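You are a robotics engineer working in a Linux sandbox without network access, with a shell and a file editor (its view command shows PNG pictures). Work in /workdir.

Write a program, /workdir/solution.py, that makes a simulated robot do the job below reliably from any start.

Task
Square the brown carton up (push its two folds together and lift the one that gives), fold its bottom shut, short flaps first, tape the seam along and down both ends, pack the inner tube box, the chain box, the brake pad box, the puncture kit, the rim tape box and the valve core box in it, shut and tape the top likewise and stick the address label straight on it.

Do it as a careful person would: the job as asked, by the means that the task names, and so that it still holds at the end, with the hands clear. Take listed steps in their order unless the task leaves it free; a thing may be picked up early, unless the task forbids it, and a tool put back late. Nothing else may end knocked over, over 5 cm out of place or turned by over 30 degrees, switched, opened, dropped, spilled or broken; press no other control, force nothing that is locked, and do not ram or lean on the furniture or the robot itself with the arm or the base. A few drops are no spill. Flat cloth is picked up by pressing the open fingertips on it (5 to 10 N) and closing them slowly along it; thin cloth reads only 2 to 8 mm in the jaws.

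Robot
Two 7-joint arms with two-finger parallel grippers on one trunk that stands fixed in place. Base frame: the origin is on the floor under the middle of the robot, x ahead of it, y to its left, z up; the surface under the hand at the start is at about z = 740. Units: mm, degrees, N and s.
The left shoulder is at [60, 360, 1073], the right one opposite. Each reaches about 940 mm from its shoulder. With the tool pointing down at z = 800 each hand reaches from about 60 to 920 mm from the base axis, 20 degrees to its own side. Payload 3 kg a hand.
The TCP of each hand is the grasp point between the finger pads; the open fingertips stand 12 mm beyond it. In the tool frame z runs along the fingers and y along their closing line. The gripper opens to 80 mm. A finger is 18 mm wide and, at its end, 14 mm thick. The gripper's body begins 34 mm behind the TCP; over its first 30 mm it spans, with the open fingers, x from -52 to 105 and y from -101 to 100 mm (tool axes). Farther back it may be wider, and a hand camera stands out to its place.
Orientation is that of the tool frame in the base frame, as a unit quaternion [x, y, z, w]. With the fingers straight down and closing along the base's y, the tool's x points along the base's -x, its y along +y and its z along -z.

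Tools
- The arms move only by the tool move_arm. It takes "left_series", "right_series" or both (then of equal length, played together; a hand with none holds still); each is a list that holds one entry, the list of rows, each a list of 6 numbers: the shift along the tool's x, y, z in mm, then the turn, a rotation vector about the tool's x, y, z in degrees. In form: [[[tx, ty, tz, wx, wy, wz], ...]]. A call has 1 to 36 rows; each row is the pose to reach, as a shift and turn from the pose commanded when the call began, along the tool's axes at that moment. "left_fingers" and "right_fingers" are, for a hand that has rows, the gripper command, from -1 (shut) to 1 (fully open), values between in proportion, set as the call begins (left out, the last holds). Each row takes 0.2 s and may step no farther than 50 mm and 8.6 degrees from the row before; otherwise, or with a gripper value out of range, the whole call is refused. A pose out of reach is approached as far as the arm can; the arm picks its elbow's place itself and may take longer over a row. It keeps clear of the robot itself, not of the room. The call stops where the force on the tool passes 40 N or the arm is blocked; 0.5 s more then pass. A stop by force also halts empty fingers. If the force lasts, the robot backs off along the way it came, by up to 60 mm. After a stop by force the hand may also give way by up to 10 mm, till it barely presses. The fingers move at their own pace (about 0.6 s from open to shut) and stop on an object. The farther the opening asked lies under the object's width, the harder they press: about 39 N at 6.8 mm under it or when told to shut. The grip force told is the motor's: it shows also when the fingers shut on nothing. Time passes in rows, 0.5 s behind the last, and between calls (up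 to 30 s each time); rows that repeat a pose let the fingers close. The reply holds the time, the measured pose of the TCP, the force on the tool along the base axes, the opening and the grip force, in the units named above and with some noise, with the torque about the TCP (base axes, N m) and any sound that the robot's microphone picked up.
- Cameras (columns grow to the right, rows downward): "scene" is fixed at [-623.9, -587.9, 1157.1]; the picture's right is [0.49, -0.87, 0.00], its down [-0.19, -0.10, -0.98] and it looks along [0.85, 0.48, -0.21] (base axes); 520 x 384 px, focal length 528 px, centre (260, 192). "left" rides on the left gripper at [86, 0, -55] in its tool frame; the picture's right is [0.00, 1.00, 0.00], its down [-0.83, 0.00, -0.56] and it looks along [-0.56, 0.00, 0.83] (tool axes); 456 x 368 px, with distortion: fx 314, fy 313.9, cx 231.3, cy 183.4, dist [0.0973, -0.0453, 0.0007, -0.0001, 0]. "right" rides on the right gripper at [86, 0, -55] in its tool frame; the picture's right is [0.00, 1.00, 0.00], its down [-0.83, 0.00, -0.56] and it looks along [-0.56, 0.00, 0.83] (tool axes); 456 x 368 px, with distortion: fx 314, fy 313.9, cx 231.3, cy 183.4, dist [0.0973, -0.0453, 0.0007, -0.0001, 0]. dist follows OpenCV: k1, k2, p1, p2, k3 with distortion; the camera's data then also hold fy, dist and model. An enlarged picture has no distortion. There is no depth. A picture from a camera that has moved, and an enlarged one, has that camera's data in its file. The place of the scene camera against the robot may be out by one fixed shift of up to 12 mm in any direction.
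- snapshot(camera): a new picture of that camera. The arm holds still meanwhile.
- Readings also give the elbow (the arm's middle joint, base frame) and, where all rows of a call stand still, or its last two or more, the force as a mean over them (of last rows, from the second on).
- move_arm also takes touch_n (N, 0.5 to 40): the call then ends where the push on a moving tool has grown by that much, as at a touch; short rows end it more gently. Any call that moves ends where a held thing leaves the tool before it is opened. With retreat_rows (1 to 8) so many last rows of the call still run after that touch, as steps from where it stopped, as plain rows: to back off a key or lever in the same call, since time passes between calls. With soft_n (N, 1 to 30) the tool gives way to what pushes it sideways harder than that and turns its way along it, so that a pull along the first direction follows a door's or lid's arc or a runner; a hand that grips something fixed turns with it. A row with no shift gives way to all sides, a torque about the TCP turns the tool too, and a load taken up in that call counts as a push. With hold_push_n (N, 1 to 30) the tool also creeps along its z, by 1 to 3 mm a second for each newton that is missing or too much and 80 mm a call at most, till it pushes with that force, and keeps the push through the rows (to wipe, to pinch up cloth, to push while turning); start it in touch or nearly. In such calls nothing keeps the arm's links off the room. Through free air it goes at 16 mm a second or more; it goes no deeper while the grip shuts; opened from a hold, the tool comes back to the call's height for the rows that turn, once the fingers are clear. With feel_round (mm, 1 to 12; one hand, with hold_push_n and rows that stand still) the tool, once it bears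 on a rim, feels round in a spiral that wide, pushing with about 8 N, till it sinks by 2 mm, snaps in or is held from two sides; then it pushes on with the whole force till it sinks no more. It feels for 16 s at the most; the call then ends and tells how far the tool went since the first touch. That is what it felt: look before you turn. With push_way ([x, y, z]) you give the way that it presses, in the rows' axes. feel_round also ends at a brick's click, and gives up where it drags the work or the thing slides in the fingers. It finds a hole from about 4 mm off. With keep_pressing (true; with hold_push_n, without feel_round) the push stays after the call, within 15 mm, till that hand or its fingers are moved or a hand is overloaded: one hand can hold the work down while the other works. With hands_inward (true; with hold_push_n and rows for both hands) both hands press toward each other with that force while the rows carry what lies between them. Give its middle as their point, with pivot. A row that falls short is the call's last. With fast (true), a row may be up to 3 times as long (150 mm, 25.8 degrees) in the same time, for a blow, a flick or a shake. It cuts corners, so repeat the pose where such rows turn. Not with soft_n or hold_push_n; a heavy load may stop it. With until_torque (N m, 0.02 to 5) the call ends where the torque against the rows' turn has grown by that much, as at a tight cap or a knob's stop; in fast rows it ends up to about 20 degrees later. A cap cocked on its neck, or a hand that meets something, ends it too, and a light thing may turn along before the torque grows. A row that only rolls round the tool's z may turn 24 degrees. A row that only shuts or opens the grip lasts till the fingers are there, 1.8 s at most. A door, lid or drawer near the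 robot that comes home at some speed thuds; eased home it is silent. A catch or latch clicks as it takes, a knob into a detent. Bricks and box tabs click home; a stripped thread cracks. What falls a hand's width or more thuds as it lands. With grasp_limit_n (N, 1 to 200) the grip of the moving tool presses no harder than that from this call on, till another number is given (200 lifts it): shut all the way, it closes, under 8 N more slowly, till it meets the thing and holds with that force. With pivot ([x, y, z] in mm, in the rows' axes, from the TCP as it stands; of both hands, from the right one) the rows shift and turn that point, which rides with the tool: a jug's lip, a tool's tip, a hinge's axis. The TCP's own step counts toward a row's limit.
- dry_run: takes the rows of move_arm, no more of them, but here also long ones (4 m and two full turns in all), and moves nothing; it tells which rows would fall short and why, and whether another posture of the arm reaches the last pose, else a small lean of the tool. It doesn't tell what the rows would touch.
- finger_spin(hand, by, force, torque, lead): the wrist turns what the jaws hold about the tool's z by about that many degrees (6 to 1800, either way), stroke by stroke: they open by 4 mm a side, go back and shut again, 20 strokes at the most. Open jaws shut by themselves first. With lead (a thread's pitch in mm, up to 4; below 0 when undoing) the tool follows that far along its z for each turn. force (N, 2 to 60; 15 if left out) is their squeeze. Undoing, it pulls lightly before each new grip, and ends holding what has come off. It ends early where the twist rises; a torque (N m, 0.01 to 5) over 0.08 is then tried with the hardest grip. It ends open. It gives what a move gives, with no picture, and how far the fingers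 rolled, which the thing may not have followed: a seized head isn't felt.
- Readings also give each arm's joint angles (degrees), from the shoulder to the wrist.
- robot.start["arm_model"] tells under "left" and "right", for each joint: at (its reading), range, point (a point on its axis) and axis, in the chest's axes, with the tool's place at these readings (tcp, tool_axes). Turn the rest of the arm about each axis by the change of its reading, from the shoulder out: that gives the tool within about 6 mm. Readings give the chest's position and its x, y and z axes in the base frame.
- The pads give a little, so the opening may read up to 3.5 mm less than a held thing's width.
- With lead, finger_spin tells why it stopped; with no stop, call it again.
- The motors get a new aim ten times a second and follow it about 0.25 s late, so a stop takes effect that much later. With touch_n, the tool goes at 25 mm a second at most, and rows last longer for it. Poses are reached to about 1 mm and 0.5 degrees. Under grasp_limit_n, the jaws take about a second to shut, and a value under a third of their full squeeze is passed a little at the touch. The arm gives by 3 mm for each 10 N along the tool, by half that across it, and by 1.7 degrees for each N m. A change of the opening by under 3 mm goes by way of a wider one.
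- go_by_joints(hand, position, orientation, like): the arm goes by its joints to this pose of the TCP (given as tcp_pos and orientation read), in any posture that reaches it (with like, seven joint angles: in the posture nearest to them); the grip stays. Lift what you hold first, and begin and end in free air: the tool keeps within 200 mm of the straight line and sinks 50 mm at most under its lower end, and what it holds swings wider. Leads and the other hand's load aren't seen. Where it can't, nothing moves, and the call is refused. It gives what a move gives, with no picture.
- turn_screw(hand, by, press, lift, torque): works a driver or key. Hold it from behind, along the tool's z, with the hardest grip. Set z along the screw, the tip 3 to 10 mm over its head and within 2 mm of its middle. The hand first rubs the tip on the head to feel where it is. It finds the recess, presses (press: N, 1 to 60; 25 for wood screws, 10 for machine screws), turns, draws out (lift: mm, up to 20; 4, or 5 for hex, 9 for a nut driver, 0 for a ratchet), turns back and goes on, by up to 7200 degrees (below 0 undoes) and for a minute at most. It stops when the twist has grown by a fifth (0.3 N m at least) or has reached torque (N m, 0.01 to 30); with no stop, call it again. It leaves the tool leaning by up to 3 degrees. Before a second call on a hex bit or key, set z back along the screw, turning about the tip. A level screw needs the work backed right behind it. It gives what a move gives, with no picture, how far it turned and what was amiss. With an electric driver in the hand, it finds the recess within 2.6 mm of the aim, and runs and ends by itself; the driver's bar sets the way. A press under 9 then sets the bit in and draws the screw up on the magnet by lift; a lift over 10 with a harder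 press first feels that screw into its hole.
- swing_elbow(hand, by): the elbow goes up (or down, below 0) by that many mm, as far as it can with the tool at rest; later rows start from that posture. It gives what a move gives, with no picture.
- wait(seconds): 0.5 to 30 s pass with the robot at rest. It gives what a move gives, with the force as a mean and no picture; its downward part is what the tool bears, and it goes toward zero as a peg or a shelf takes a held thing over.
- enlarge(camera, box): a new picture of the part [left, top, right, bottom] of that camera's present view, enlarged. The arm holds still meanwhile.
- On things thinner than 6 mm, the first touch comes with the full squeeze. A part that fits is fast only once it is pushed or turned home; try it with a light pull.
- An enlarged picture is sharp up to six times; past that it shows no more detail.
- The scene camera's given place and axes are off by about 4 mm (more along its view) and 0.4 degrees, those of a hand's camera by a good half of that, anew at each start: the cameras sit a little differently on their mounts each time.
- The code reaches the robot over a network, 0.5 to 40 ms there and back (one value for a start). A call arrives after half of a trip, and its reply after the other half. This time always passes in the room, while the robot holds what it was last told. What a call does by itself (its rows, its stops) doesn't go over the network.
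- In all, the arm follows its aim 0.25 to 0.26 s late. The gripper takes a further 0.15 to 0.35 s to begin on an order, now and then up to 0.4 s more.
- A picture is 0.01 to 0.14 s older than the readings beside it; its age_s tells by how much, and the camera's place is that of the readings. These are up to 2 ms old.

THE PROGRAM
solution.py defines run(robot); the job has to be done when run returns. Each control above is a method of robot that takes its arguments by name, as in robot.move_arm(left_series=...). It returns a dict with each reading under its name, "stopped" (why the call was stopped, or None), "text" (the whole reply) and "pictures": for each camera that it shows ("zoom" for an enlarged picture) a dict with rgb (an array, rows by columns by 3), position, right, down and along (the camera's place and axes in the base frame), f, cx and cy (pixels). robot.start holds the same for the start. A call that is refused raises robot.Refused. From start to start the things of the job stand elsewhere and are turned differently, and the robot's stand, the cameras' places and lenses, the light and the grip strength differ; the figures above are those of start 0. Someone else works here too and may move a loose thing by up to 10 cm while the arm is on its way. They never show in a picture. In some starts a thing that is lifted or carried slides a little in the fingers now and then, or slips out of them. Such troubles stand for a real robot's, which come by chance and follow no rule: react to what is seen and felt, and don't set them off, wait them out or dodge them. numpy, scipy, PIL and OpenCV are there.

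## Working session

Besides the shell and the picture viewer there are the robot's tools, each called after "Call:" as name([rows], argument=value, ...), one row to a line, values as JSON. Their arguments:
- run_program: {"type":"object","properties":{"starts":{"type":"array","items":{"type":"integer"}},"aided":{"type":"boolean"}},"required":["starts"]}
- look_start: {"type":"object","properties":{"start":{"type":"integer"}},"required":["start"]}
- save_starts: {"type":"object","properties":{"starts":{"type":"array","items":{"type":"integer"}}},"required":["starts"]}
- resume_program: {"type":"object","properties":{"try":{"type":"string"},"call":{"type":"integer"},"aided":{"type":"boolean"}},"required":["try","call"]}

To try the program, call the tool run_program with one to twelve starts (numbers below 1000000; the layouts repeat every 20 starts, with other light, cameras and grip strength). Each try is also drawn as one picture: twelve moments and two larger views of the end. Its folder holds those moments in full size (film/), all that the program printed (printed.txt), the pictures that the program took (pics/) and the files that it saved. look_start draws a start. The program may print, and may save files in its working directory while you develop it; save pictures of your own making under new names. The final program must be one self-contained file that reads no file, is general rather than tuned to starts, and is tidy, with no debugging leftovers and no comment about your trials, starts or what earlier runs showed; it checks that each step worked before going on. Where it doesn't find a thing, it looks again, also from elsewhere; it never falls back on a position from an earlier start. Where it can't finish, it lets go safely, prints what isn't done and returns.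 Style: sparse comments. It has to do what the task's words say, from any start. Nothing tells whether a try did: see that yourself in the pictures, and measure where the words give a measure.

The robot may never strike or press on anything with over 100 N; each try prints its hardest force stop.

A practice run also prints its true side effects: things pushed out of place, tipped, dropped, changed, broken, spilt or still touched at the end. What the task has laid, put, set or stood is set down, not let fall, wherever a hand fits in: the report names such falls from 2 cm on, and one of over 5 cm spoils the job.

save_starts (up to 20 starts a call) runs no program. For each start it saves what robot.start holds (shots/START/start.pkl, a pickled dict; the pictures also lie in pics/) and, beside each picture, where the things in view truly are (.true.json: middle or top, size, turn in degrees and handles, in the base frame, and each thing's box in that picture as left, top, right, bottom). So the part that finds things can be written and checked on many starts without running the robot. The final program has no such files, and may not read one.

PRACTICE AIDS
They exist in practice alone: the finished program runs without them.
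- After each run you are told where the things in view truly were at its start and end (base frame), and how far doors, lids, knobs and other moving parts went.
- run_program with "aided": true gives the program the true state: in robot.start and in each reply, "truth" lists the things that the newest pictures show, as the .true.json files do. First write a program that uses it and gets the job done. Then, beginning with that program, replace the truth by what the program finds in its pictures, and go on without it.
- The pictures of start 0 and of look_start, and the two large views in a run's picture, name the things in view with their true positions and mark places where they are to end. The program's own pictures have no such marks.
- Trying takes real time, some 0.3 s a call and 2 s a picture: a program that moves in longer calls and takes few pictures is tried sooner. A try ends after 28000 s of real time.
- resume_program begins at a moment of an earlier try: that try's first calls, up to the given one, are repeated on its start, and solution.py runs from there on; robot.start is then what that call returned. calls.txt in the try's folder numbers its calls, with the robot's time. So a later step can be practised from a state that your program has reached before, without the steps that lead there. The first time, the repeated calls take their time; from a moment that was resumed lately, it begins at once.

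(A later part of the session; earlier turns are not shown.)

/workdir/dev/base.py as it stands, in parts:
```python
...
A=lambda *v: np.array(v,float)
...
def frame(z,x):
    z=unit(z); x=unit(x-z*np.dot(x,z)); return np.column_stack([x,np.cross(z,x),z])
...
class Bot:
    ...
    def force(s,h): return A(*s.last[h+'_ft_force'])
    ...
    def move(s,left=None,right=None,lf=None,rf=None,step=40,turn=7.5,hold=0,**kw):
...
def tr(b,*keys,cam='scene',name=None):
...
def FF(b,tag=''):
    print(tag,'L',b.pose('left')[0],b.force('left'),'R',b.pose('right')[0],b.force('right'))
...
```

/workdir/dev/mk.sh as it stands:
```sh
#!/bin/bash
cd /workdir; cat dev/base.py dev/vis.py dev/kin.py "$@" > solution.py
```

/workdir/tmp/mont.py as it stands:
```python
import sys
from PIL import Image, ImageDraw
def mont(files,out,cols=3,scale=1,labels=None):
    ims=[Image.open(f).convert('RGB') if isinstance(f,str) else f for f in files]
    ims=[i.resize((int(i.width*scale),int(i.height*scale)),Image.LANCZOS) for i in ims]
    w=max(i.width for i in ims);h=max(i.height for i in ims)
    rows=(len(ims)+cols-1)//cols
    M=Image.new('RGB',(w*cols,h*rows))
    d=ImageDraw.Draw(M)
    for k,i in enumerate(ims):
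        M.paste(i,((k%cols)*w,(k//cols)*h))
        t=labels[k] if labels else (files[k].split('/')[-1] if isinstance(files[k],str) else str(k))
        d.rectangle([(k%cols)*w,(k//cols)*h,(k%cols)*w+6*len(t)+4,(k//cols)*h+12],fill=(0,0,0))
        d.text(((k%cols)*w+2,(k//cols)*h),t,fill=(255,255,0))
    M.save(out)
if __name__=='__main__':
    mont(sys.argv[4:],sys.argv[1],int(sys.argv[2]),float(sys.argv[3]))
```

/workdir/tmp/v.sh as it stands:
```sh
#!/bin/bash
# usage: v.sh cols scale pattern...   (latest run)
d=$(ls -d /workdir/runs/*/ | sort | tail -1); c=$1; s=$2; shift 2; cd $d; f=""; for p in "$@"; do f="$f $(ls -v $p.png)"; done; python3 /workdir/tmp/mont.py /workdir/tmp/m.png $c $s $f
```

Call:
resume_program(try="011_start2", call=23)

```text
start 2: the program ran to its end; ended at 69 s after 19 calls; force stops 0; side effects: tape gun is still touched; picture: runs/013_start2/film.png
truly, at the start (base frame, mm): brown carton middle [423.0, 100.0, 742.0], turned -90.0 degrees; inner tube box middle [420.0, 412.0, 761.0], turned 117.0 degrees; brown carton inside top [378.0, 100.0, 818.0], turned -90.0 degrees; chain box middle [314.0, 415.0, 754.0], turned 84.0 degrees; brake pad box middle [600.0, 31.0, 755.0], turned -131.0 degrees; puncture kit middle [638.0, 167.0, 751.0], turned -103.0 degrees; rim tape box middle [671.0, 353.0, 752.0], turned 77.0 degrees; valve core box middle [512.0, 381.0, 752.0], turned -127.0 degrees; address label middle [423.0, -410.0, 815.0], turned -90.0 degrees; brown carton back top flap middle [512.0, -50.0, 751.0], turned to 0.0 degrees (shut 90.0, open 0.0); brown carton back wall middle [423.0, -50.0, 751.0], turned to 178.0 degrees (shut 90.0, open 0.0); brown carton back bottom flap middle [334.0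, -50.0, 751.0], turned to 0.0 degrees (shut 90.0, open 0.0); brown carton front top flap middle [512.0, 100.0, 742.0], turned to 0.0 degrees (shut 90.0, open 0.0); red tape gun middle [452.0, -254.0, 769.0], turned 0.0 degrees; brown carton left top flap middle [508.0, 135.0, 748.0], turned to 0.0 degrees (shut 90.0, open 0.0); brown carton left wall middle [423.0, 135.0, 748.0], turned to 2.0 degrees (shut 90.0, open 0.0)
truly, at the end (base frame, mm): brown carton middle [416.0, 101.0, 742.0], turned -88.0 degrees; inner tube box middle [420.0, 412.0, 761.0], turned 117.0 degrees; brown carton inside top [372.0, 100.0, 818.0], turned -88.0 degrees; chain box middle [314.0, 415.0, 754.0], turned 84.0 degrees; brake pad box middle [600.0, 31.0, 755.0], turned -131.0 degrees; puncture kit middle [638.0, 167.0, 751.0], turned -103.0 degrees; address label middle [423.0, -410.0, 815.0], turned -90.0 degrees; red tape gun middle [481.0, 136.0, 884.0], turned -179.0 degrees; brown carton left top flap middle [500.0, 139.0, 748.0], turned to 0.0 degrees (shut 90.0, open 0.0); brown carton front top flap middle [505.0, 105.0, 742.0], turned to 0.1 degrees (shut 90.0, open 0.0); brown carton left wall middle [415.0, 136.0, 748.0], turned to 2.0 degrees (shut 90.0, open 0.0); brown carton left bottom flap middle [330.0, 133.0, 748.0], turned to 0.3 degrees (shut 90.0, open 0.0); sprocket spacer middle [553.0, 505.0, 755.0], turned -90.0 degrees; brown carton front bottom flap middle [328.0, 98.0, 742.0], turned to 0.1 degrees (shut 90.0, open 0.0); brown carton back top flap middle [511.0, -45.0, 751.0], turned to 0.4 degrees (shut 90.0, open 0.0); brown carton back wall middle [422.0, -48.0, 751.0], turned to 178.0 degrees (shut 90.0, open 0.0)
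truly, parts that move: brown carton back top flap turns from 90 (shut) to 0 (open) degrees: 0 at the start, 0 to 0.4 on the way, 0.4 at the end; brown carton back wall turns from 90 (shut) to 0 (open) degrees: 178 at the start, 178 to 178 on the way, 178 at the end; brown carton back bottom flap turns from 90 (shut) to 0 (open) degrees: 0 at the start, 0 to 0 on the way, 0 at the end; brown carton front top flap turns from 90 (shut) to 0 (open) degrees: 0 at the start, 0 to 0.1 on the way, 0.1 at the end; brown carton left top flap turns from 90 (shut) to 0 (open) degrees: 0 at the start, 0 to 0 on the way, 0 at the end; brown carton left wall turns from 90 (shut) to 0 (open) degrees: 2 at the start, 2 to 2 on the way, 2 at the end; brown carton left bottom flap turns from 90 (shut) to 0 (open) degrees: 0 at the start, 0 to 0.3 on the way, 0.3 at the end; brown carton front bottom flap turns from 90 (shut) to 0 (open) degrees: 0 at the start, 0 to 0.1 on the way, 0.1 at the end
10 [429.4 136.1 764.1] [-0.3 -0.3  9.3] [-0.23, 0.31, -0.04] 21.8 None
420 [422.6 137.1 764.2] [ 1.9  0.  10.8] [-0.16, -0.08, -0.02] 21.8 None
405 [407.8 136.1 764.3] [1.2 0.8 8.5] [-0.06, -0.07, 0.01] 21.8 None
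390 [391.6 136.3 764.2] [1.7 1.2 9.9] [-0.13, -0.04, 0.01] 21.8 None
370 [372.5 137.1 764.3] [1.4 0.6 9.6] [-0.02, -0.12, 0.02] 21.8 None
up [368.5 135.4 788.7] [-0.2  0.3 -3.9] [0.0, 0.12, -0.02] 21.8 None
-30 [427.  134.7 764. ] [1.9 0.7 2.8] [-0.11, 0.52, 0.0] 21.8 None
420 [416.5 135.  763.9] [2.8 0.8 2.8] [-0.14, 0.49, 0.01] 21.8 None
405 [401.8 134.7 763.7] [1.3 0.7 3.8] [-0.11, 0.47, -0.01] 21.8 None
390 [386.4 133.9 763.9] [2.5 0.  3.9] [-0.11, 0.45, -0.03] 21.8 None
370 [367.5 133.9 763.6] [4.3 0.4 4.8] [-0.2, 0.43, 0.11] 21.8 None
up [367.7 134.5 789. ] [-0.6  0.2 -4.1] [0.02, -0.05, -0.01] 21.8 None
```

```bash
cd /workdir; tmp/v.sh 4 0.8 'a*' 'b*'
```

```text
(no output)
```

View /workdir/tmp/m.png

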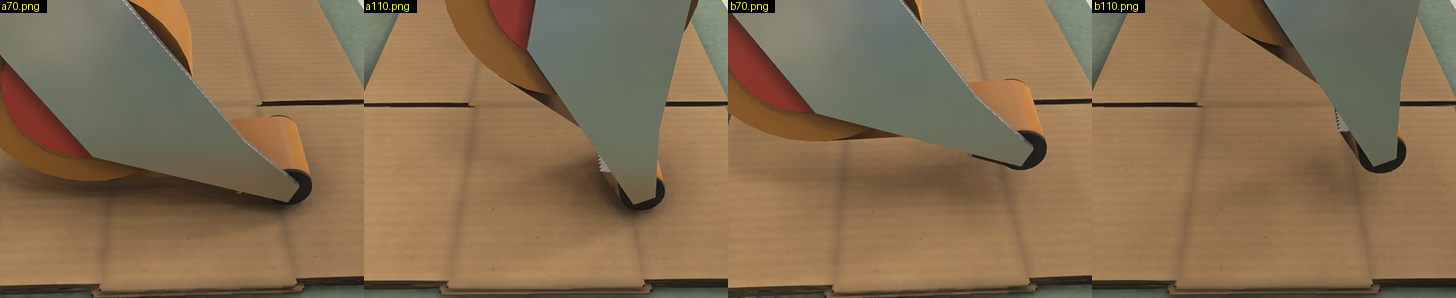

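```bash
cd /workdir; cat >> dev/base.py <<'E'
sind=lambda a: np.sin(np.radians(a)); cosd=lambda a: np.cos(np.radians(a))
def lean(out,t):
    return frame(-Z*cosd(t)-out*sind(t),out)
def touch(p,R,at): return (p-R@A(*at),R)
E
cat > dev/e1.py <<'E'
def run(robot):
    b=Bot(robot)
    L0=touch(A(423,216,745),lean(Y,0),(-9,0,8)); R0=touch(A(423,-165,748),lean(-Y,-12),(-9,0,5))
    up=lambda q,d:(q[0]+d*Z,q[1])
    b.move(left=up(L0,100),right=up(R0,100),lf=60,rf=60)
    b.move(left=L0,right=R0,step=20); FF(b)
    def poses(th):
        sh=75*min(1,th/60); yl=210-sh
        tl=np.interp(th,[35,65],[0,19]); trr=np.interp(th,[0,30,90,135],[-12,-12,-30,-38])
        pre=np.interp(th,[0,5,20,40],[3,10,8,2])
        pl=A(423,yl+3.5*sind(th),745+1*tl/19); pr=A(423,yl-220-150*cosd(th)-3.5*sind(th)+pre,743.5+150*sind(th)+1)
        return touch(pl,lean(Y,tl),(-9,0,8)),touch(pr,lean(-Y,trr),(-9,0,5))
    prev=2
    for a in (5,10,15,20,30,45,60,70,80,90,100):
        P=[poses(t) for t in np.linspace(prev,a,4)[(prev>2):]]; prev=a
        b.move(left=[p[0] for p in P],right=[p[1] for p in P],step=5,hold=3); FF(b,a); tr(b)
E
dev/mk.sh dev/e1.py
```

```text
(no output)
```

Call:
run_program(starts=[2], aided=true)

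```text
start 2: the program ran to its end; ended at 28 s after 24 calls; force stops 3, the hardest at 40 N; side effects: spares carton left is still touched; picture: runs/014_start2/film.png
truly, at the start (base frame, mm): brown carton middle [423.0, 100.0, 742.0], turned -90.0 degrees; inner tube box middle [420.0, 412.0, 761.0], turned 117.0 degrees; brown carton inside top [378.0, 100.0, 818.0], turned -90.0 degrees; chain box middle [314.0, 415.0, 754.0], turned 84.0 degrees; brake pad box middle [600.0, 31.0, 755.0], turned -131.0 degrees; puncture kit middle [638.0, 167.0, 751.0], turned -103.0 degrees; rim tape box middle [671.0, 353.0, 752.0], turned 77.0 degrees; valve core box middle [512.0, 381.0, 752.0], turned -127.0 degrees; address label middle [423.0, -410.0, 815.0], turned -90.0 degrees; brown carton back top flap middle [512.0, -50.0, 751.0], turned to 0.0 degrees (shut 90.0, open 0.0); brown carton back wall middle [423.0, -50.0, 751.0], turned to 178.0 degrees (shut 90.0, open 0.0); brown carton back bottom flap middle [334.0, -50.0, 751.0], turned to 0.0 degrees (shut 90.0, open 0.0); brown carton front top flap middle [512.0, 100.0, 742.0], turned to 0.0 degrees (shut 90.0, open 0.0); red tape gun middle [452.0, -254.0, 769.0], turned 0.0 degrees; brown carton left top flap middle [508.0, 135.0, 748.0], turned to 0.0 degrees (shut 90.0, open 0.0); brown carton left wall middle [423.0, 135.0, 748.0], turned to 2.0 degrees (shut 90.0, open 0.0)
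truly, at the end (base frame, mm): brown carton middle [419.0, 29.0, 743.0], turned -89.0 degrees; inner tube box middle [420.0, 412.0, 761.0], turned 117.0 degrees; chain box middle [314.0, 415.0, 754.0], turned 84.0 degrees; brake pad box middle [600.0, 31.0, 755.0], turned -131.0 degrees; puncture kit middle [638.0, 167.0, 751.0], turned -103.0 degrees; rim tape box middle [671.0, 353.0, 752.0], turned 77.0 degrees; valve core box middle [512.0, 381.0, 752.0], turned -127.0 degrees; brown carton left wall middle [418.0, 64.0, 749.0], turned to 2.0 degrees (shut 90.0, open 0.0); brown carton left top flap middle [503.0, 65.0, 749.0], turned to 0.1 degrees (shut 90.0, open 0.0); brown carton left bottom flap middle [334.0, 63.0, 749.0], turned to 0.1 degrees (shut 90.0, open 0.0); brown carton front top flap middle [508.0, 30.0, 743.0], turned to 0.1 degrees (shut 90.0, open 0.0); brown carton front bottom flap middle [330.0, 28.0, 743.0], turned to 0.0 degrees (shut 90.0, open 0.0); brown carton back wall middle [421.0, -121.0, 751.0], turned to 178.0 degrees (shut 90.0, open 0.0); brown carton back top flap middle [510.0, -120.0, 750.0], turned to 0.2 degrees (shut 90.0, open 0.0); brown carton back bottom flap middle [332.0, -122.0, 750.0], turned to 0.2 degrees (shut 90.0, open 0.0); red tape gun middle [452.0, -288.0, 769.0], turned -4.0 degrees
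truly, parts that move: brown carton back top flap turns from 90 (shut) to 0 (open) degrees: 0 at the start, 0 to 0.2 on the way, 0.2 at the end; brown carton back wall turns from 90 (shut) to 0 (open) degrees: 178 at the start, 177.6 to 178 on the way, 178 at the end; brown carton back bottom flap turns from 90 (shut) to 0 (open) degrees: 0 at the start, 0 to 0.2 on the way, 0.2 at the end; brown carton front top flap turns from 90 (shut) to 0 (open) degrees: 0 at the start, 0 to 0.1 on the way, 0.1 at the end; brown carton left top flap turns from 90 (shut) to 0 (open) degrees: 0 at the start, 0 to 0.1 on the way, 0.1 at the end; brown carton left wall turns from 90 (shut) to 0 (open) degrees: 2 at the start, 2 to 2.4 on the way, 2 at the end; brown carton left bottom flap turns from 90 (shut) to 0 (open) degrees: 0 at the start, 0 to 0.1 on the way, 0.1 at the end; brown carton front bottom flap turns from 90 (shut) to 0 (open) degrees: 0 at the start, 0 to 0 on the way, 0 at the end
 L [422.1 226.  752.9] [-0.3 -0.5 -0.6] R [ 422.8 -172.2  753.7] [ 0.8 -0.1 -0.6]
5 L [422.  217.5 752.5] [-1.7 14.4  2.3] R [ 422.4 -168.6  763. ] [  0.4 -11.1   0.3]
    C[423.0, 99.0, 744.0] y-90.0 t1 bbf=0 btf=0 bw=178 fbf=0 ftf=0 lbf=0 ltf=0 lw=2
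10 L [422.1 211.2 752.5] [-0.4 12.4  2.3] R [ 422.5 -174.2  776.2] [ 0.3 -9.8  0.5]
    C[423.0, 93.0, 748.0] y-90.0 t3 bbf=0 btf=0 bw=178 fbf=0 lbf=0 ltf=0 lw=2
15 L [421.6 205.9 752.7] [ 0.7 13.  -0.3] R [ 423.  -178.7  788.7] [ -0.7 -14.3   1. ]
    C[423.0, 87.0, 752.0] y-90.0 t5 bbf=0 btf=0 bw=178 fbf=0 ftf=0 lbf=0 ltf=0 lw=2
20 L [421.7 200.7 752.6] [-0.5 17.3  1.7] R [ 423.  -181.9  800.7] [  0.  -13.7   2. ]
    C[423.0, 83.0, 755.0] y-90.0 t7 bbf=0 btf=0 bw=177.9 fbf=0 ftf=0 lbf=0 ltf=0 lw=2.1
30 L [422.  190.3 752.3] [-1.7 23.   4.7] R [ 422.6 -188.2  825.2] [  1.3 -17.5   3.4]
    C[423.0, 73.0, 762.0] y-90.0 t11 bbf=0 btf=0 bw=177.8 fbf=0 ftf=0 lbf=0 ltf=0 lw=2.2
STOP stopped in row 7 (left hand): the force on the tool passed its limit at 40 N (the readings are from after the stop); the commanded pose is now the measured one
45 L [422.4 184.6 752.8] [ 0.1  4.2 -0.2] R [ 422.8 -190.2  846.4] [-0.6  0.3 -0.2]
    C[422.0, 65.0, 742.0] y-90.0 t0 bbf=0.2 btf=0.2 bw=177.9 fbf=0 ftf=0 lbf=0.1 ltf=0.1 lw=2.1
STOP stopped in row 3 (left hand): the force on the tool passed its limit at 40 N (the readings are from after the stop); the commanded pose is now the measured one
60 L [423.5 176.9 753. ] [-1.8  1.1  3.9] R [ 423.  -186.9  851.4] [1.2 0.9 0.3]
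    C[419.0, 57.0, 742.0] y-90.0 t0 bbf=0.2 btf=0.2 bw=178 fbf=0 ftf=0 lbf=0.1 ltf=0.1 lw=2
STOP stopped in row 6 (left hand): the force on the tool passed its limit at 40 N (the readings are from after the stop); the commanded pose is now the measured one
70 L [423.1 163.9 753.8] [ 0.1 -1.6  2.5] R [ 422.7 -174.4  869.1] [ 0.   0.9 -0.4]
    C[419.0, 42.0, 742.0] y-89.0 t0 bbf=0.2 btf=0.2 bw=178 fbf=0 ftf=0.1 lbf=0.1 ltf=0.1 lw=2
80 L [423.3 151.1 754.5] [0.1 4.  9.4] R [ 423.4 -118.7  900.8] [-0.4 -0.3 -0.1]
    C[419.0, 29.0, 743.0] y-89.0 t0 bbf=0.2 btf=0.2 bw=178 fbf=0 ftf=0.1 lbf=0.1 ltf=0.1 lw=2
90 L [423.2 151.1 754.5] [-0.1  3.4 10. ] R [423.4 -91.5 902.8] [-0.1  0.1 -0.2]
    C[419.0, 29.0, 743.0] y-89.0 t0 bbf=0.2 btf=0.2 bw=178 fbf=0 ftf=0.1 lbf=0.1 ltf=0.1 lw=2
100 L [423.2 151.1 754.5] [-0.3  4.5  9.5] R [423.7 -65.  900.9] [ 0.6 -0.1  0.8]
    C[419.0, 29.0, 743.0] y-89.0 t0 bbf=0.2 btf=0.2 bw=178 fbf=0 ftf=0.1 lbf=0.1 ltf=0.1 lw=2
```

```bash
cd /workdir; cat > dev/e1.py <<'E'
def run(robot):
    b=Bot(robot)
    up=lambda q,d:(q[0]+d*Z,q[1])
    L=lambda y,z,t: touch(A(423,y,z),lean(Y,t),(-9,0,12))
    R=lambda y,z,t: touch(A(423,y,z),lean(-Y,t),(-9,0,12))
    b.move(left=L(290,850,0),right=R(-166,850,-12),lf=0,rf=0)
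    b.move(left=L(290,760,0),right=R(-166,742,-12),step=20)
    b.move(right=R(-95,742,-12),step=10)
    b.move(left=L(282,741,0),right=R(-100,742,0),step=10); tr(b)
    for tl,zl,trr,zr,lift in ((15,740.5,15,745.5,0),(15,740.5,15,745.5,15),(15,740.5,-12,742,15),(0,740.5,0,742,15)):
        print('variant',tl,zl,trr,zr,lift)
        b.move(left=L(282,zl,tl),right=R(-102,zr,trr),step=10)
        for k,d in enumerate((3,5,7,9)):
            b.move(left=L(275-d,zl,tl),right=R(-95+d,zr+lift*k/3,trr),step=3,hold=3); FF(b,d)
            if k and abs(b.force('left')[1])<4*k: break
        tr(b)
        b.move(left=L(275-d,zl,tl),right=R(-95+d,zr,trr),step=5)
        b.move(left=L(282,zl,tl),right=R(-102,zr,trr),step=5); tr(b)
E
dev/mk.sh dev/e1.py
```

```text
(no output)
```

Call:
run_program(starts=[2], aided=true)

```text
start 2: the program ran to its end; ended at 43 s after 39 calls; force stops 4, the hardest at 40 N; side effects: none; picture: runs/015_start2/film.png
truly, at the start (base frame, mm): brown carton middle [423.0, 100.0, 742.0], turned -90.0 degrees; inner tube box middle [420.0, 412.0, 761.0], turned 117.0 degrees; brown carton inside top [378.0, 100.0, 818.0], turned -90.0 degrees; chain box middle [314.0, 415.0, 754.0], turned 84.0 degrees; brake pad box middle [600.0, 31.0, 755.0], turned -131.0 degrees; puncture kit middle [638.0, 167.0, 751.0], turned -103.0 degrees; rim tape box middle [671.0, 353.0, 752.0], turned 77.0 degrees; valve core box middle [512.0, 381.0, 752.0], turned -127.0 degrees; address label middle [423.0, -410.0, 815.0], turned -90.0 degrees; brown carton back top flap middle [512.0, -50.0, 751.0], turned to 0.0 degrees (shut 90.0, open 0.0); brown carton back wall middle [423.0, -50.0, 751.0], turned to 178.0 degrees (shut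 90.0, open 0.0); brown carton back bottom flap middle [334.0, -50.0, 751.0], turned to 0.0 degrees (shut 90.0, open 0.0); brown carton front top flap middle [512.0, 100.0, 742.0], turned to 0.0 degrees (shut 90.0, open 0.0); red tape gun middle [452.0, -254.0, 769.0], turned 0.0 degrees; brown carton left top flap middle [508.0, 135.0, 748.0], turned to 0.0 degrees (shut 90.0, open 0.0); brown carton left wall middle [423.0, 135.0, 748.0], turned to 2.0 degrees (shut 90.0, open 0.0)
truly, at the end (base frame, mm): brown carton middle [422.0, 165.0, 742.0], turned -90.0 degrees; inner tube box middle [421.0, 421.0, 761.0], turned 118.0 degrees; chain box middle [314.0, 415.0, 754.0], turned 84.0 degrees; brake pad box middle [600.0, 31.0, 755.0], turned -131.0 degrees; puncture kit middle [638.0, 167.0, 751.0], turned -103.0 degrees; rim tape box middle [671.0, 353.0, 752.0], turned 77.0 degrees; valve core box middle [512.0, 381.0, 752.0], turned -127.0 degrees; brown carton left wall middle [422.0, 200.0, 748.0], turned to 2.0 degrees (shut 90.0, open 0.0); brown carton right wall middle [421.0, -20.0, 744.0], turned to 2.0 degrees (shut 90.0, open 0.0); brown carton right top flap middle [506.0, -21.0, 744.0], turned to -0.0 degrees (shut 90.0, open 0.0); brown carton left bottom flap middle [337.0, 201.0, 748.0], turned to 0.0 degrees (shut 90.0, open 0.0); brown carton left top flap middle [507.0, 200.0, 748.0], turned to 0.0 degrees (shut 90.0, open 0.0); brown carton back wall middle [421.0, 15.0, 751.0], turned to 178.0 degrees (shut 90.0, open 0.0); brown carton right bottom flap middle [336.0, -19.0, 744.0], turned to -0.0 degrees (shut 90.0, open 0.0); red tape gun middle [452.0, -254.0, 769.0], turned 0.0 degrees; brown carton back top flap middle [510.0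, 15.0, 751.0], turned to 0.0 degrees (shut 90.0, open 0.0)
truly, parts that move: brown carton back top flap turns from 90 (shut) to 0 (open) degrees: 0 at the start, 0 to 0 on the way, 0 at the end; brown carton back wall turns from 90 (shut) to 0 (open) degrees: 178 at the start, 178 to 178 on the way, 178 at the end; brown carton back bottom flap turns from 90 (shut) to 0 (open) degrees: 0 at the start, 0 to 0 on the way, 0 at the end; brown carton front top flap turns from 90 (shut) to 0 (open) degrees: 0 at the start, 0 to 0.1 on the way, 0.1 at the end; brown carton left top flap turns from 90 (shut) to 0 (open) degrees: 0 at the start, 0 to 0 on the way, 0 at the end; brown carton left wall turns from 90 (shut) to 0 (open) degrees: 2 at the start, 2 to 2 on the way, 2 at the end; brown carton left bottom flap turns from 90 (shut) to 0 (open) degrees: 0 at the start, 0 to 0 on the way, 0 at the end; brown carton front bottom flap turns from 90 (shut) to 0 (open) degrees: 0 at the start, 0 to 0.1 on the way, 0.1 at the end
ngs are from after the stop); the commanded pose is now the measured one
STOP stopped in row 2 (left hand): the force on the tool passed its limit at 40 N (the readings are from after the stop); the commanded pose is now the measured one
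3 L [421.5 290.  753.5] [-0.2 -0.5 -0.8] R [ 423.  -114.1  754. ] [ 0.5  0.6 -0.2]
STOP stopped in row 3 (left hand): the force on the tool passed its limit at 40 N (the readings are from after the stop); the commanded pose is now the measured one
5 L [422.2 286.9 753.4] [ 1.4 -0.1 -0.4] R [ 423.3 -110.3  755.2] [-0.3 -0.3 -0.6]
    C[424.0, 167.0, 742.0] y-90.0 t0 btf=0 bw=178 fbf=0 ftf=0 lbf=0 ltf=0 lw=2
    C[424.0, 166.0, 742.0] y-91.0 t0 btf=0 bw=178 fbf=0.1 ftf=0 lbf=0 ltf=0 lw=2
variant 15 740.5 15 745.5 15
3 L [424.  287.5 755.6] [-0.2  8.5 11.6] R [ 423.  -104.7  754.7] [ 1.  -5.   0.1]
5 L [424.2 287.5 755.2] [-0.2 14.7 12. ] R [ 423.  -104.7  759. ] [ 0.6 -8.2 -0.4]
7 L [424.7 287.5 755.4] [-1.2 19.  10.8] R [ 423.6 -104.5  763.9] [ -0.4 -13.2  -1.7]
9 L [424.9 287.6 755.1] [-1.4 26.7 11.3] R [ 424.1 -104.   770.3] [  0.2 -20.8   0.4]
    C[425.0, 167.0, 746.0] y-91.0 t2 bbf=0 btf=0 bw=178 fbf=0.1 ftf=0 lbf=0 ltf=0 lw=2
    C[424.0, 166.0, 742.0] y-91.0 t0 btf=0 bw=178 fbf=0.1 ftf=0 lbf=0 ltf=0 lw=2
variant 15 740.5 -12 742 15
3 L [425.2 288.7 755.3] [-0.2 11.2 12.1] R [ 423.3 -100.2  756.1] [ 0.3 -4.5  0.9]
5 L [424.9 288.2 755.5] [ 1.  13.9 10.3] R [ 422.8 -100.5  759.3] [-0.3 -9.7  0.1]
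7 L [425.2 288.2 755.1] [ 0.5 19.8 11.7] R [422.9 -99.9 764.7] [ -0.2 -15.8  -0.8]
9 L [425.2 287.8 755.4] [ 1.6 25.6  8.7] R [ 422.  -100.3  768.6] [  0.3 -21.5   0.2]
    C[423.0, 167.0, 746.0] y-91.0 t2 bbf=0 btf=0 bw=178 fbf=0.1 ftf=0 lbf=0 ltf=0 lw=2
    C[423.0, 167.0, 742.0] y-91.0 t0 bbf=0 btf=0 bw=178 ftf=0 lbf=0 ltf=0 lw=2
variant 0 740.5 0 742 15
STOP stopped in row 2 (left hand): the force on the tool passed its limit at 40 N (the readings are from after the stop); the commanded pose is now the measured one
3 L [423.2 284.2 752.8] [-1.4  7.6  1.8] R [ 422.8 -103.7  754.7] [ 0.2 -6.6  0.3]
5 L [423.2 283.7 752.8] [-0.4 14.1  2.5] R [ 422.9 -103.8  758.5] [  0.3 -12.   -0.7]
7 L [423.  283.1 752.7] [ 0.4 17.8  0.7] R [ 422.7 -103.8  763.5] [  0.4 -18.    0.2]
9 L [422.8 282.9 752.7] [-0.8 24.7  3.2] R [ 422.2 -103.8  768.1] [ -0.4 -23.4   1.1]
    C[422.0, 164.0, 746.0] y-91.0 t2 bbf=0 btf=0 bw=178 fbf=0.1 ftf=0 lbf=0 ltf=0 lw=2
    C[422.0, 165.0, 742.0] y-90.0 t0 bbf=0 btf=0 bw=178 fbf=0.1 ftf=0.1 lbf=0 ltf=0 lw=2
```

```bash
cd /workdir; cat > dev/e1.py <<'E'
def run(robot):
    b=Bot(robot)
    up=lambda q,d:(q[0]+d*Z,q[1])
    L=lambda x,z: touch(A(x,135,z),lean(-X,8),(-9,0,12))
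    R=lambda y,z,t=-12: touch(A(400,y,z),lean(-Y,t),(-9,0,6))
    b.move(left=L(298,850),right=R(-166,850),lf=70,rf=60)
    b.move(left=L(298,750),right=R(-166,747),step=20)
    b.move(left=L(302.5,746),step=5)
    b.move(left=L(302.5,738),step=2,hold=3); FF(b); tr(b)
    def P(th,pre): return R(-10-150*cosd(th)-3.5*sind(th)+pre,742+150*sind(th))
    for th in (2,3,4,6,9,13,18,24):
        b.move(right=P(th,2.5),step=2,hold=4); FF(b,th); tr(b)
    for th in (18,13,9,6,3):
        b.move(right=P(th,2.),step=2,hold=4); FF(b,th); tr(b)
    b.move(right=P(3,-8),step=2,hold=4); FF(b,th); tr(b)
E
dev/mk.sh dev/e1.py
```

```text
(no output)
```

Call:
run_program(starts=[2], aided=true)

```text
start 2: the program ran to its end; ended at 41 s after 33 calls; force stops 1, the hardest at 40 N; side effects: spares carton front bottom is still touched; picture: runs/016_start2/film.png
truly, at the start (base frame, mm): brown carton middle [423.0, 100.0, 742.0], turned -90.0 degrees; inner tube box middle [420.0, 412.0, 761.0], turned 117.0 degrees; brown carton inside top [378.0, 100.0, 818.0], turned -90.0 degrees; chain box middle [314.0, 415.0, 754.0], turned 84.0 degrees; brake pad box middle [600.0, 31.0, 755.0], turned -131.0 degrees; puncture kit middle [638.0, 167.0, 751.0], turned -103.0 degrees; rim tape box middle [671.0, 353.0, 752.0], turned 77.0 degrees; valve core box middle [512.0, 381.0, 752.0], turned -127.0 degrees; address label middle [423.0, -410.0, 815.0], turned -90.0 degrees; brown carton back top flap middle [512.0, -50.0, 751.0], turned to 0.0 degrees (shut 90.0, open 0.0); brown carton back wall middle [423.0, -50.0, 751.0], turned to 178.0 degrees (shut 90.0, open 0.0); brown carton back bottom flap middle [334.0, -50.0, 751.0], turned to 0.0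 degrees (shut 90.0, open 0.0); brown carton front top flap middle [512.0, 100.0, 742.0], turned to 0.0 degrees (shut 90.0, open 0.0); red tape gun middle [452.0, -254.0, 769.0], turned 0.0 degrees; brown carton left top flap middle [508.0, 135.0, 748.0], turned to 0.0 degrees (shut 90.0, open 0.0); brown carton left wall middle [423.0, 135.0, 748.0], turned to 2.0 degrees (shut 90.0, open 0.0)
truly, at the end (base frame, mm): brown carton middle [426.0, 104.0, 742.0], turned -89.0 degrees; inner tube box middle [420.0, 412.0, 761.0], turned 117.0 degrees; brown carton inside top [382.0, 103.0, 819.0], turned -89.0 degrees; chain box middle [314.0, 415.0, 754.0], turned 84.0 degrees; brake pad box middle [600.0, 31.0, 755.0], turned -131.0 degrees; puncture kit middle [638.0, 167.0, 751.0], turned -103.0 degrees; rim tape box middle [671.0, 353.0, 752.0], turned 77.0 degrees; valve core box middle [512.0, 381.0, 752.0], turned -127.0 degrees; address label middle [423.0, -410.0, 815.0], turned -90.0 degrees; brown carton left bottom flap middle [341.0, 138.0, 748.0], turned to -0.0 degrees (shut 90.0, open 0.0); brown carton front bottom flap middle [337.0, 102.0, 742.0], turned to -0.2 degrees (shut 90.0, open 0.0); brown carton right wall middle [429.0, -82.0, 745.0], turned to 2.1 degrees (shut 90.0, open 0.0); red tape gun middle [452.0, -254.0, 769.0], turned 0.0 degrees; brown carton right bottom flap middle [344.0, -83.0, 745.0], turned to -0.1 degrees (shut 90.0, open 0.0); brown carton back wall middle [428.0, -46.0, 751.0], turned to 177.9 degrees (shut 90.0, open 0.0); brown carton left wall middle [426.0, 139.0, 748.0], turned to 2.1 degrees (shut 90.0, open 0.0)
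truly, parts that move: brown carton back top flap turns from 90 (shut) to 0 (open) degrees: 0 at the start, 0 to 0 on the way, 0 at the end; brown carton back wall turns from 90 (shut) to 0 (open) degrees: 178 at the start, 162.5 to 178 on the way, 177.9 at the end; brown carton back bottom flap turns from 90 (shut) to 0 (open) degrees: 0 at the start, 0 to 1.2 on the way, 0.5 at the end; brown carton front top flap turns from 90 (shut) to 0 (open) degrees: 0 at the start, 0 to 0 on the way, 0 at the end; brown carton left top flap turns from 90 (shut) to 0 (open) degrees: 0 at the start, 0 to 0 on the way, 0 at the end; brown carton left wall turns from 90 (shut) to 0 (open) degrees: 2 at the start, 2 to 17.5 on the way, 2.1 at the end; brown carton left bottom flap turns from 90 (shut) to 0 (open) degrees: 0 at the start, 0 to 0.2 on the way, -0 at the end; brown carton front bottom flap turns from 90 (shut) to 0 (open) degrees: 0 at the start, -0.2 to 0.9 on the way, -0.2 at the end
is now the measured one
 L [292.1 135.  754.3] [ 1.8  0.5 19.6] R [ 400.1 -173.7  754.3] [-0.3 -0.4  0.5]
    C[425.0, 100.0, 742.0] y-90.0 t0 bbf=0 btf=0 bw=178 fbf=-0.2 lbf=0.2 lw=2
2 L [292.  135.1 754.3] [ 0.4  1.1 19. ] R [ 399.7 -167.7  754.1] [ 0.2 -6.9  0.6]
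    C[425.0, 100.0, 742.0] y-90.0 t0 bbf=0 btf=0 bw=178 fbf=-0.1 lbf=0.2 lw=2
3 L [291.9 135.3 754.3] [ 0.6  1.  19.6] R [ 400.1 -167.1  757.2] [ 0.1 -6.  -1.1]
    C[425.0, 101.0, 742.0] y-90.0 t0 bbf=0 btf=0 bw=177 fbf=-0.1 lbf=0.2 lw=3
4 L [291.9 135.3 754.3] [ 0.8  1.7 19.7] R [ 400.  -166.9  760.1] [ 3.3 -7.8 -0.7]
    C[425.0, 101.0, 742.0] y-90.0 t0 bbf=0 btf=0 bw=175.9 fbf=-0.1 lbf=0.2 lw=4.1
6 L [291.9 135.5 754.3] [ 1.3  1.1 19.1] R [ 400.3 -166.1  765.2] [ 1.  -6.2 -0.5]
    C[425.0, 101.0, 742.0] y-90.0 t0 bbf=0 btf=0 bw=174 fbf=-0.1 lbf=0.2 lw=6
9 L [291.8 135.5 754.3] [ 0.3  1.4 20.1] R [ 400.5 -165.1  772.6] [ 2.6 -5.9  0.3]
    C[425.0, 101.0, 742.0] y-90.0 t0 bbf=0 btf=0 bw=171.2 fbf=0 lbf=0.2 lw=8.8
13 L [291.8 135.7 754.3] [ 0.6  1.1 19.4] R [ 399.8 -163.5  782.8] [ 2.1 -4.8  0.2]
    C[425.0, 101.0, 743.0] y-90.0 t1 bbf=0 btf=0 bw=167.7 fbf=0.1 lbf=0.2 lw=12.3
18 L [291.8 135.8 754.3] [ 0.2  1.3 20. ] R [ 399.9 -160.3  794.9] [ 0.4 -3.9 -0.4]
    C[425.0, 101.0, 743.0] y-90.0 t1 bbf=0.3 btf=0 bw=163.1 fbf=0.4 lbf=0.2 lw=16.9
24 L [292.  135.9 754.4] [ 1.   0.9 21. ] R [ 400.1 -156.3  809.4] [ 1.4 -8.2 -0.4]
    C[426.0, 104.0, 755.0] y-89.0 t7 bbf=1.2 btf=0 bw=162.5 fbf=0.9 lbf=0.2 ltf=0 lw=17.5
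18 L [292.1 135.9 754.2] [ 1.2  0.5 20. ] R [ 400.2 -159.3  796.4] [ 0.1  0.6 -0.2]
    C[426.0, 104.0, 742.0] y-89.0 t0 bbf=0.5 btf=0 bw=177.9 fbf=-0.2 lbf=-0 lw=2.1
13 L [292.1 135.9 754.2] [ 1.5  1.7 19.9] R [ 400.1 -161.5  784.1] [ 0.8 -1.5 -0.3]
    C[426.0, 104.0, 742.0] y-89.0 t0 bbf=0.5 btf=0 bw=177.9 fbf=-0.2 lbf=-0 lw=2.1
9 L [292.1 135.9 754.2] [ 1.5  1.9 20.2] R [ 400.4 -163.8  773.8] [-0.7  0.   0.1]
    C[426.0, 104.0, 742.0] y-89.0 t0 bbf=0.5 btf=0 bw=177.9 fbf=-0.2 lbf=-0 lw=2.1
6 L [292.  135.9 754.2] [ 0.9  0.3 19.7] R [ 399.7 -165.   765.9] [-0.3 -0.4  0.4]
    C[426.0, 104.0, 742.0] y-89.0 t0 bbf=0.5 btf=0 bw=177.9 fbf=-0.2 lbf=-0 lw=2.1
3 L [292.  135.8 754.2] [ 2.   2.  19.5] R [ 399.9 -165.   757.7] [ 0.  -1.6 -1. ]
    C[426.0, 104.0, 742.0] y-89.0 t0 bbf=0.5 btf=0 bw=177.9 fbf=-0.2 lbf=-0 lw=2.1
3 L [292.  135.8 754.2] [ 0.2  1.1 18.9] R [ 400.8 -175.5  757.3] [ 0.  -0.8 -0.1]
    C[426.0, 104.0, 742.0] y-89.0 t0 bbf=0.5 btf=0 bw=177.9 fbf=-0.2 lbf=-0 lw=2.1
```

```bash
cd /workdir; ls; ls dev tmp; cat dev/base.py; cat dev/mk.sh
```

```text
dev
pics
runs
shots
solution.py
start0
tmp
dev:
base.py
e1.py
kin.py
mk.sh
vis.py

tmp:
h.py
m.png
m2.png
mont.py
v.sh
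import numpy as np, cv2, json
from scipy.spatial.transform import Rotation as Rot
np.set_printoptions(precision=1, suppress=True, linewidth=160)
A=lambda *v: np.array(v,float)
X,Y,Z=np.eye(3)
def unit(v):
    v=np.asarray(v,float); return v/np.linalg.norm(v)
def rot(axis,deg): return Rot.from_rotvec(unit(axis)*np.radians(deg)).as_matrix()
def frame(z,x):
    z=unit(z); x=unit(x-z*np.dot(x,z)); return np.column_stack([x,np.cross(z,x),z])
DOWN=frame(-Z,-X)
def angle(R): return np.degrees(Rot.from_matrix(R).magnitude())
class Bot:
    def __init__(s,robot):
        s.r=robot; s.cmd={}; s.take(robot.start)
        for h in('left','right'): s.cmd[h]=s.pose(h)
    def take(s,rep):
        if 'left_tcp_pos' in rep: s.last=rep
        if rep.get('truth'): s.truth=rep['truth']
        return rep
    def pose(s,h): return A(*s.last[h+'_tcp_pos']),Rot.from_quat(s.last[h+'_orientation']).as_matrix()
    def force(s,h): return A(*s.last[h+'_ft_force'])
    def gap(s,h): return s.last[h+'_finger_gap']
    def show(s,tag='',hs=('left','right')):
        for h in hs:
            p,R=s.pose(h); print(tag,h,p,'z',np.round(R[:,2],2).tolist(),'F',s.force(h),'T',s.last[h+'_torque'],'gap',s.gap(h),s.last[h+'_grasp_force'],'q',np.round(s.last[h+'_joint angles']).astype(int).tolist(),'|',s.last.get('stopped'))
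    def move(s,left=None,right=None,lf=None,rf=None,step=40,turn=7.5,hold=0,**kw):
        W={h:(w if isinstance(w,list) else [w]) for h,w in(('left',left),('right',right)) if w is not None}
        for h,f in (('left',lf),('right',rf)):
            if f is not None and h not in W: W[h]=[s.cmd[h]]
        n=max(len(w) for w in W.values())
        for h in W: W[h]=[s.cmd[h]]+W[h]+[W[h][-1]]*(n-len(W[h]))
        P={h:[] for h in W}
        for i in range(n):
            k=max(1,int(np.ceil(max(max(np.linalg.norm(w[i+1][0]-w[i][0])/step,angle(w[i][1].T@w[i+1][1])/turn) for w in W.values())-1e-6)))
            for h,w in W.items():
                rv=Rot.from_matrix(w[i][1].T@w[i+1][1]).as_rotvec()
                for j in range(1,k+1):
                    P[h].append((w[i][0]+(w[i+1][0]-w[i][0])*j/k,w[i][1]@Rot.from_rotvec(rv*j/k).as_matrix()))
        for h in P: P[h]+=[P[h][-1]]*hold
        N=len(next(iter(P.values())))
        i=0
        while i<N:
            m=36
            for h in P:
                for j,(p,R) in enumerate(P[h][i:i+36]):
                    if angle(s.cmd[h][1].T@R)>170: m=min(m,max(j,1));break
            args=dict(kw)
            for h,f in(('left',lf),('right',rf)):
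                if h not in P: continue
                p0,R0=s.cmd[h]
                args[h+'_series']=[[[float(v) for v in np.r_[R0.T@(p-p0),Rot.from_matrix(R0.T@R).as_rotvec(degrees=True)]] for p,R in P[h][i:i+m]]]
                if f is not None: args[h+'_fingers']=float(np.clip(f/40-1,-1,1))
            rep=s.take(s.r.move_arm(**args))
            for h in P:
                s.cmd[h]=P[h][min(i+m,N)-1]
                p,R=s.pose(h)
                if rep['stopped'] or np.linalg.norm(p-s.cmd[h][0])>12 or angle(R.T@s.cmd[h][1])>5 or 'hold_push_n' in kw or 'soft_n' in kw:
                    F=R.T@s.force(h)
                    s.cmd[h]=(p-R@(F*A(.15,.15,.3))*(np.linalg.norm(F)>2),R)
            if rep['stopped']:
                print('STOP',rep['stopped']); return rep
            i+=m
        return rep
    def snap(s,cam,name=None,box=None):
        rep=s.r.enlarge(camera=cam,box=box) if box else s.r.snapshot(camera=cam)
        s.take(rep)
        pic=rep['pictures']['zoom' if box else cam]
        if name: cv2.imwrite(name+'.png',np.ascontiguousarray(pic['rgb'][:,:,::-1])); json.dump({k:(np.asarray(v).tolist()) for k,v in pic.items() if k!='rgb'},open(name+'.json','w'))
        return pic
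CAMP=A(86,0,-55); CAMA=unit(A(-.5614,0,.8275))
def campose(eye,target,down):
    al=unit(target-eye); d=unit(down-al*np.dot(down,al)); r=np.cross(d,al)
    C=np.column_stack([r,d,al]); Ct=np.column_stack([Y,np.cross(CAMA,Y),CAMA])
    R=C@Ct.T
    return eye-R@CAMP,R
def tr(b,*keys,cam='scene',name=None):
    b.snap(cam,name)
    o=[]
    for t in b.truth:
        n=t['name']
        if n=='brown carton': o.append('C%s y%s t%s'%(t['centre'],t['yaw'],t['tilt']))
        elif 'now' in t: o.append('%s=%g'%(''.join(w[0] for w in n.split()[2:]),t['now']))
        elif any(k in n for k in keys): o.append('%s%s y%s t%s'%(n,t.get('centre'),t.get('yaw'),t.get('tilt')))
    print('   ',' '.join(sorted(o)))
def FF(b,tag=''):
    print(tag,'L',b.pose('left')[0],b.force('left'),'R',b.pose('right')[0],b.force('right'))
def tip(p,R): return (A(*p)-12*R[:,2],R)
def mul(a,b): return a[0]+a[1]@b[0],a[1]@b[1]
def inv(a): return -a[1].T@a[0],a[1].T
def gunR(travel,lean):
    a=-Z*np.cos(np.radians(lean))-travel*np.sin(np.radians(lean)); b=-travel*np.cos(np.radians(lean))+Z*np.sin(np.radians(lean))
    return np.column_stack([a,b,np.cross(a,b)])
def gun_grip(al=22):
    z=A(np.sin(np.radians(al)),0,-np.cos(np.radians(al)))
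    return (A(-194,31.5,1),frame(z,X))
sind=lambda a: np.sin(np.radians(a)); cosd=lambda a: np.cos(np.radians(a))
def lean(out,t):
    return frame(-Z*cosd(t)-out*sind(t),out)
def touch(p,R,at): return (p-R@A(*at),R)
#!/bin/bash
cd /workdir; cat dev/base.py dev/vis.py dev/kin.py "$@" > solution.py
```

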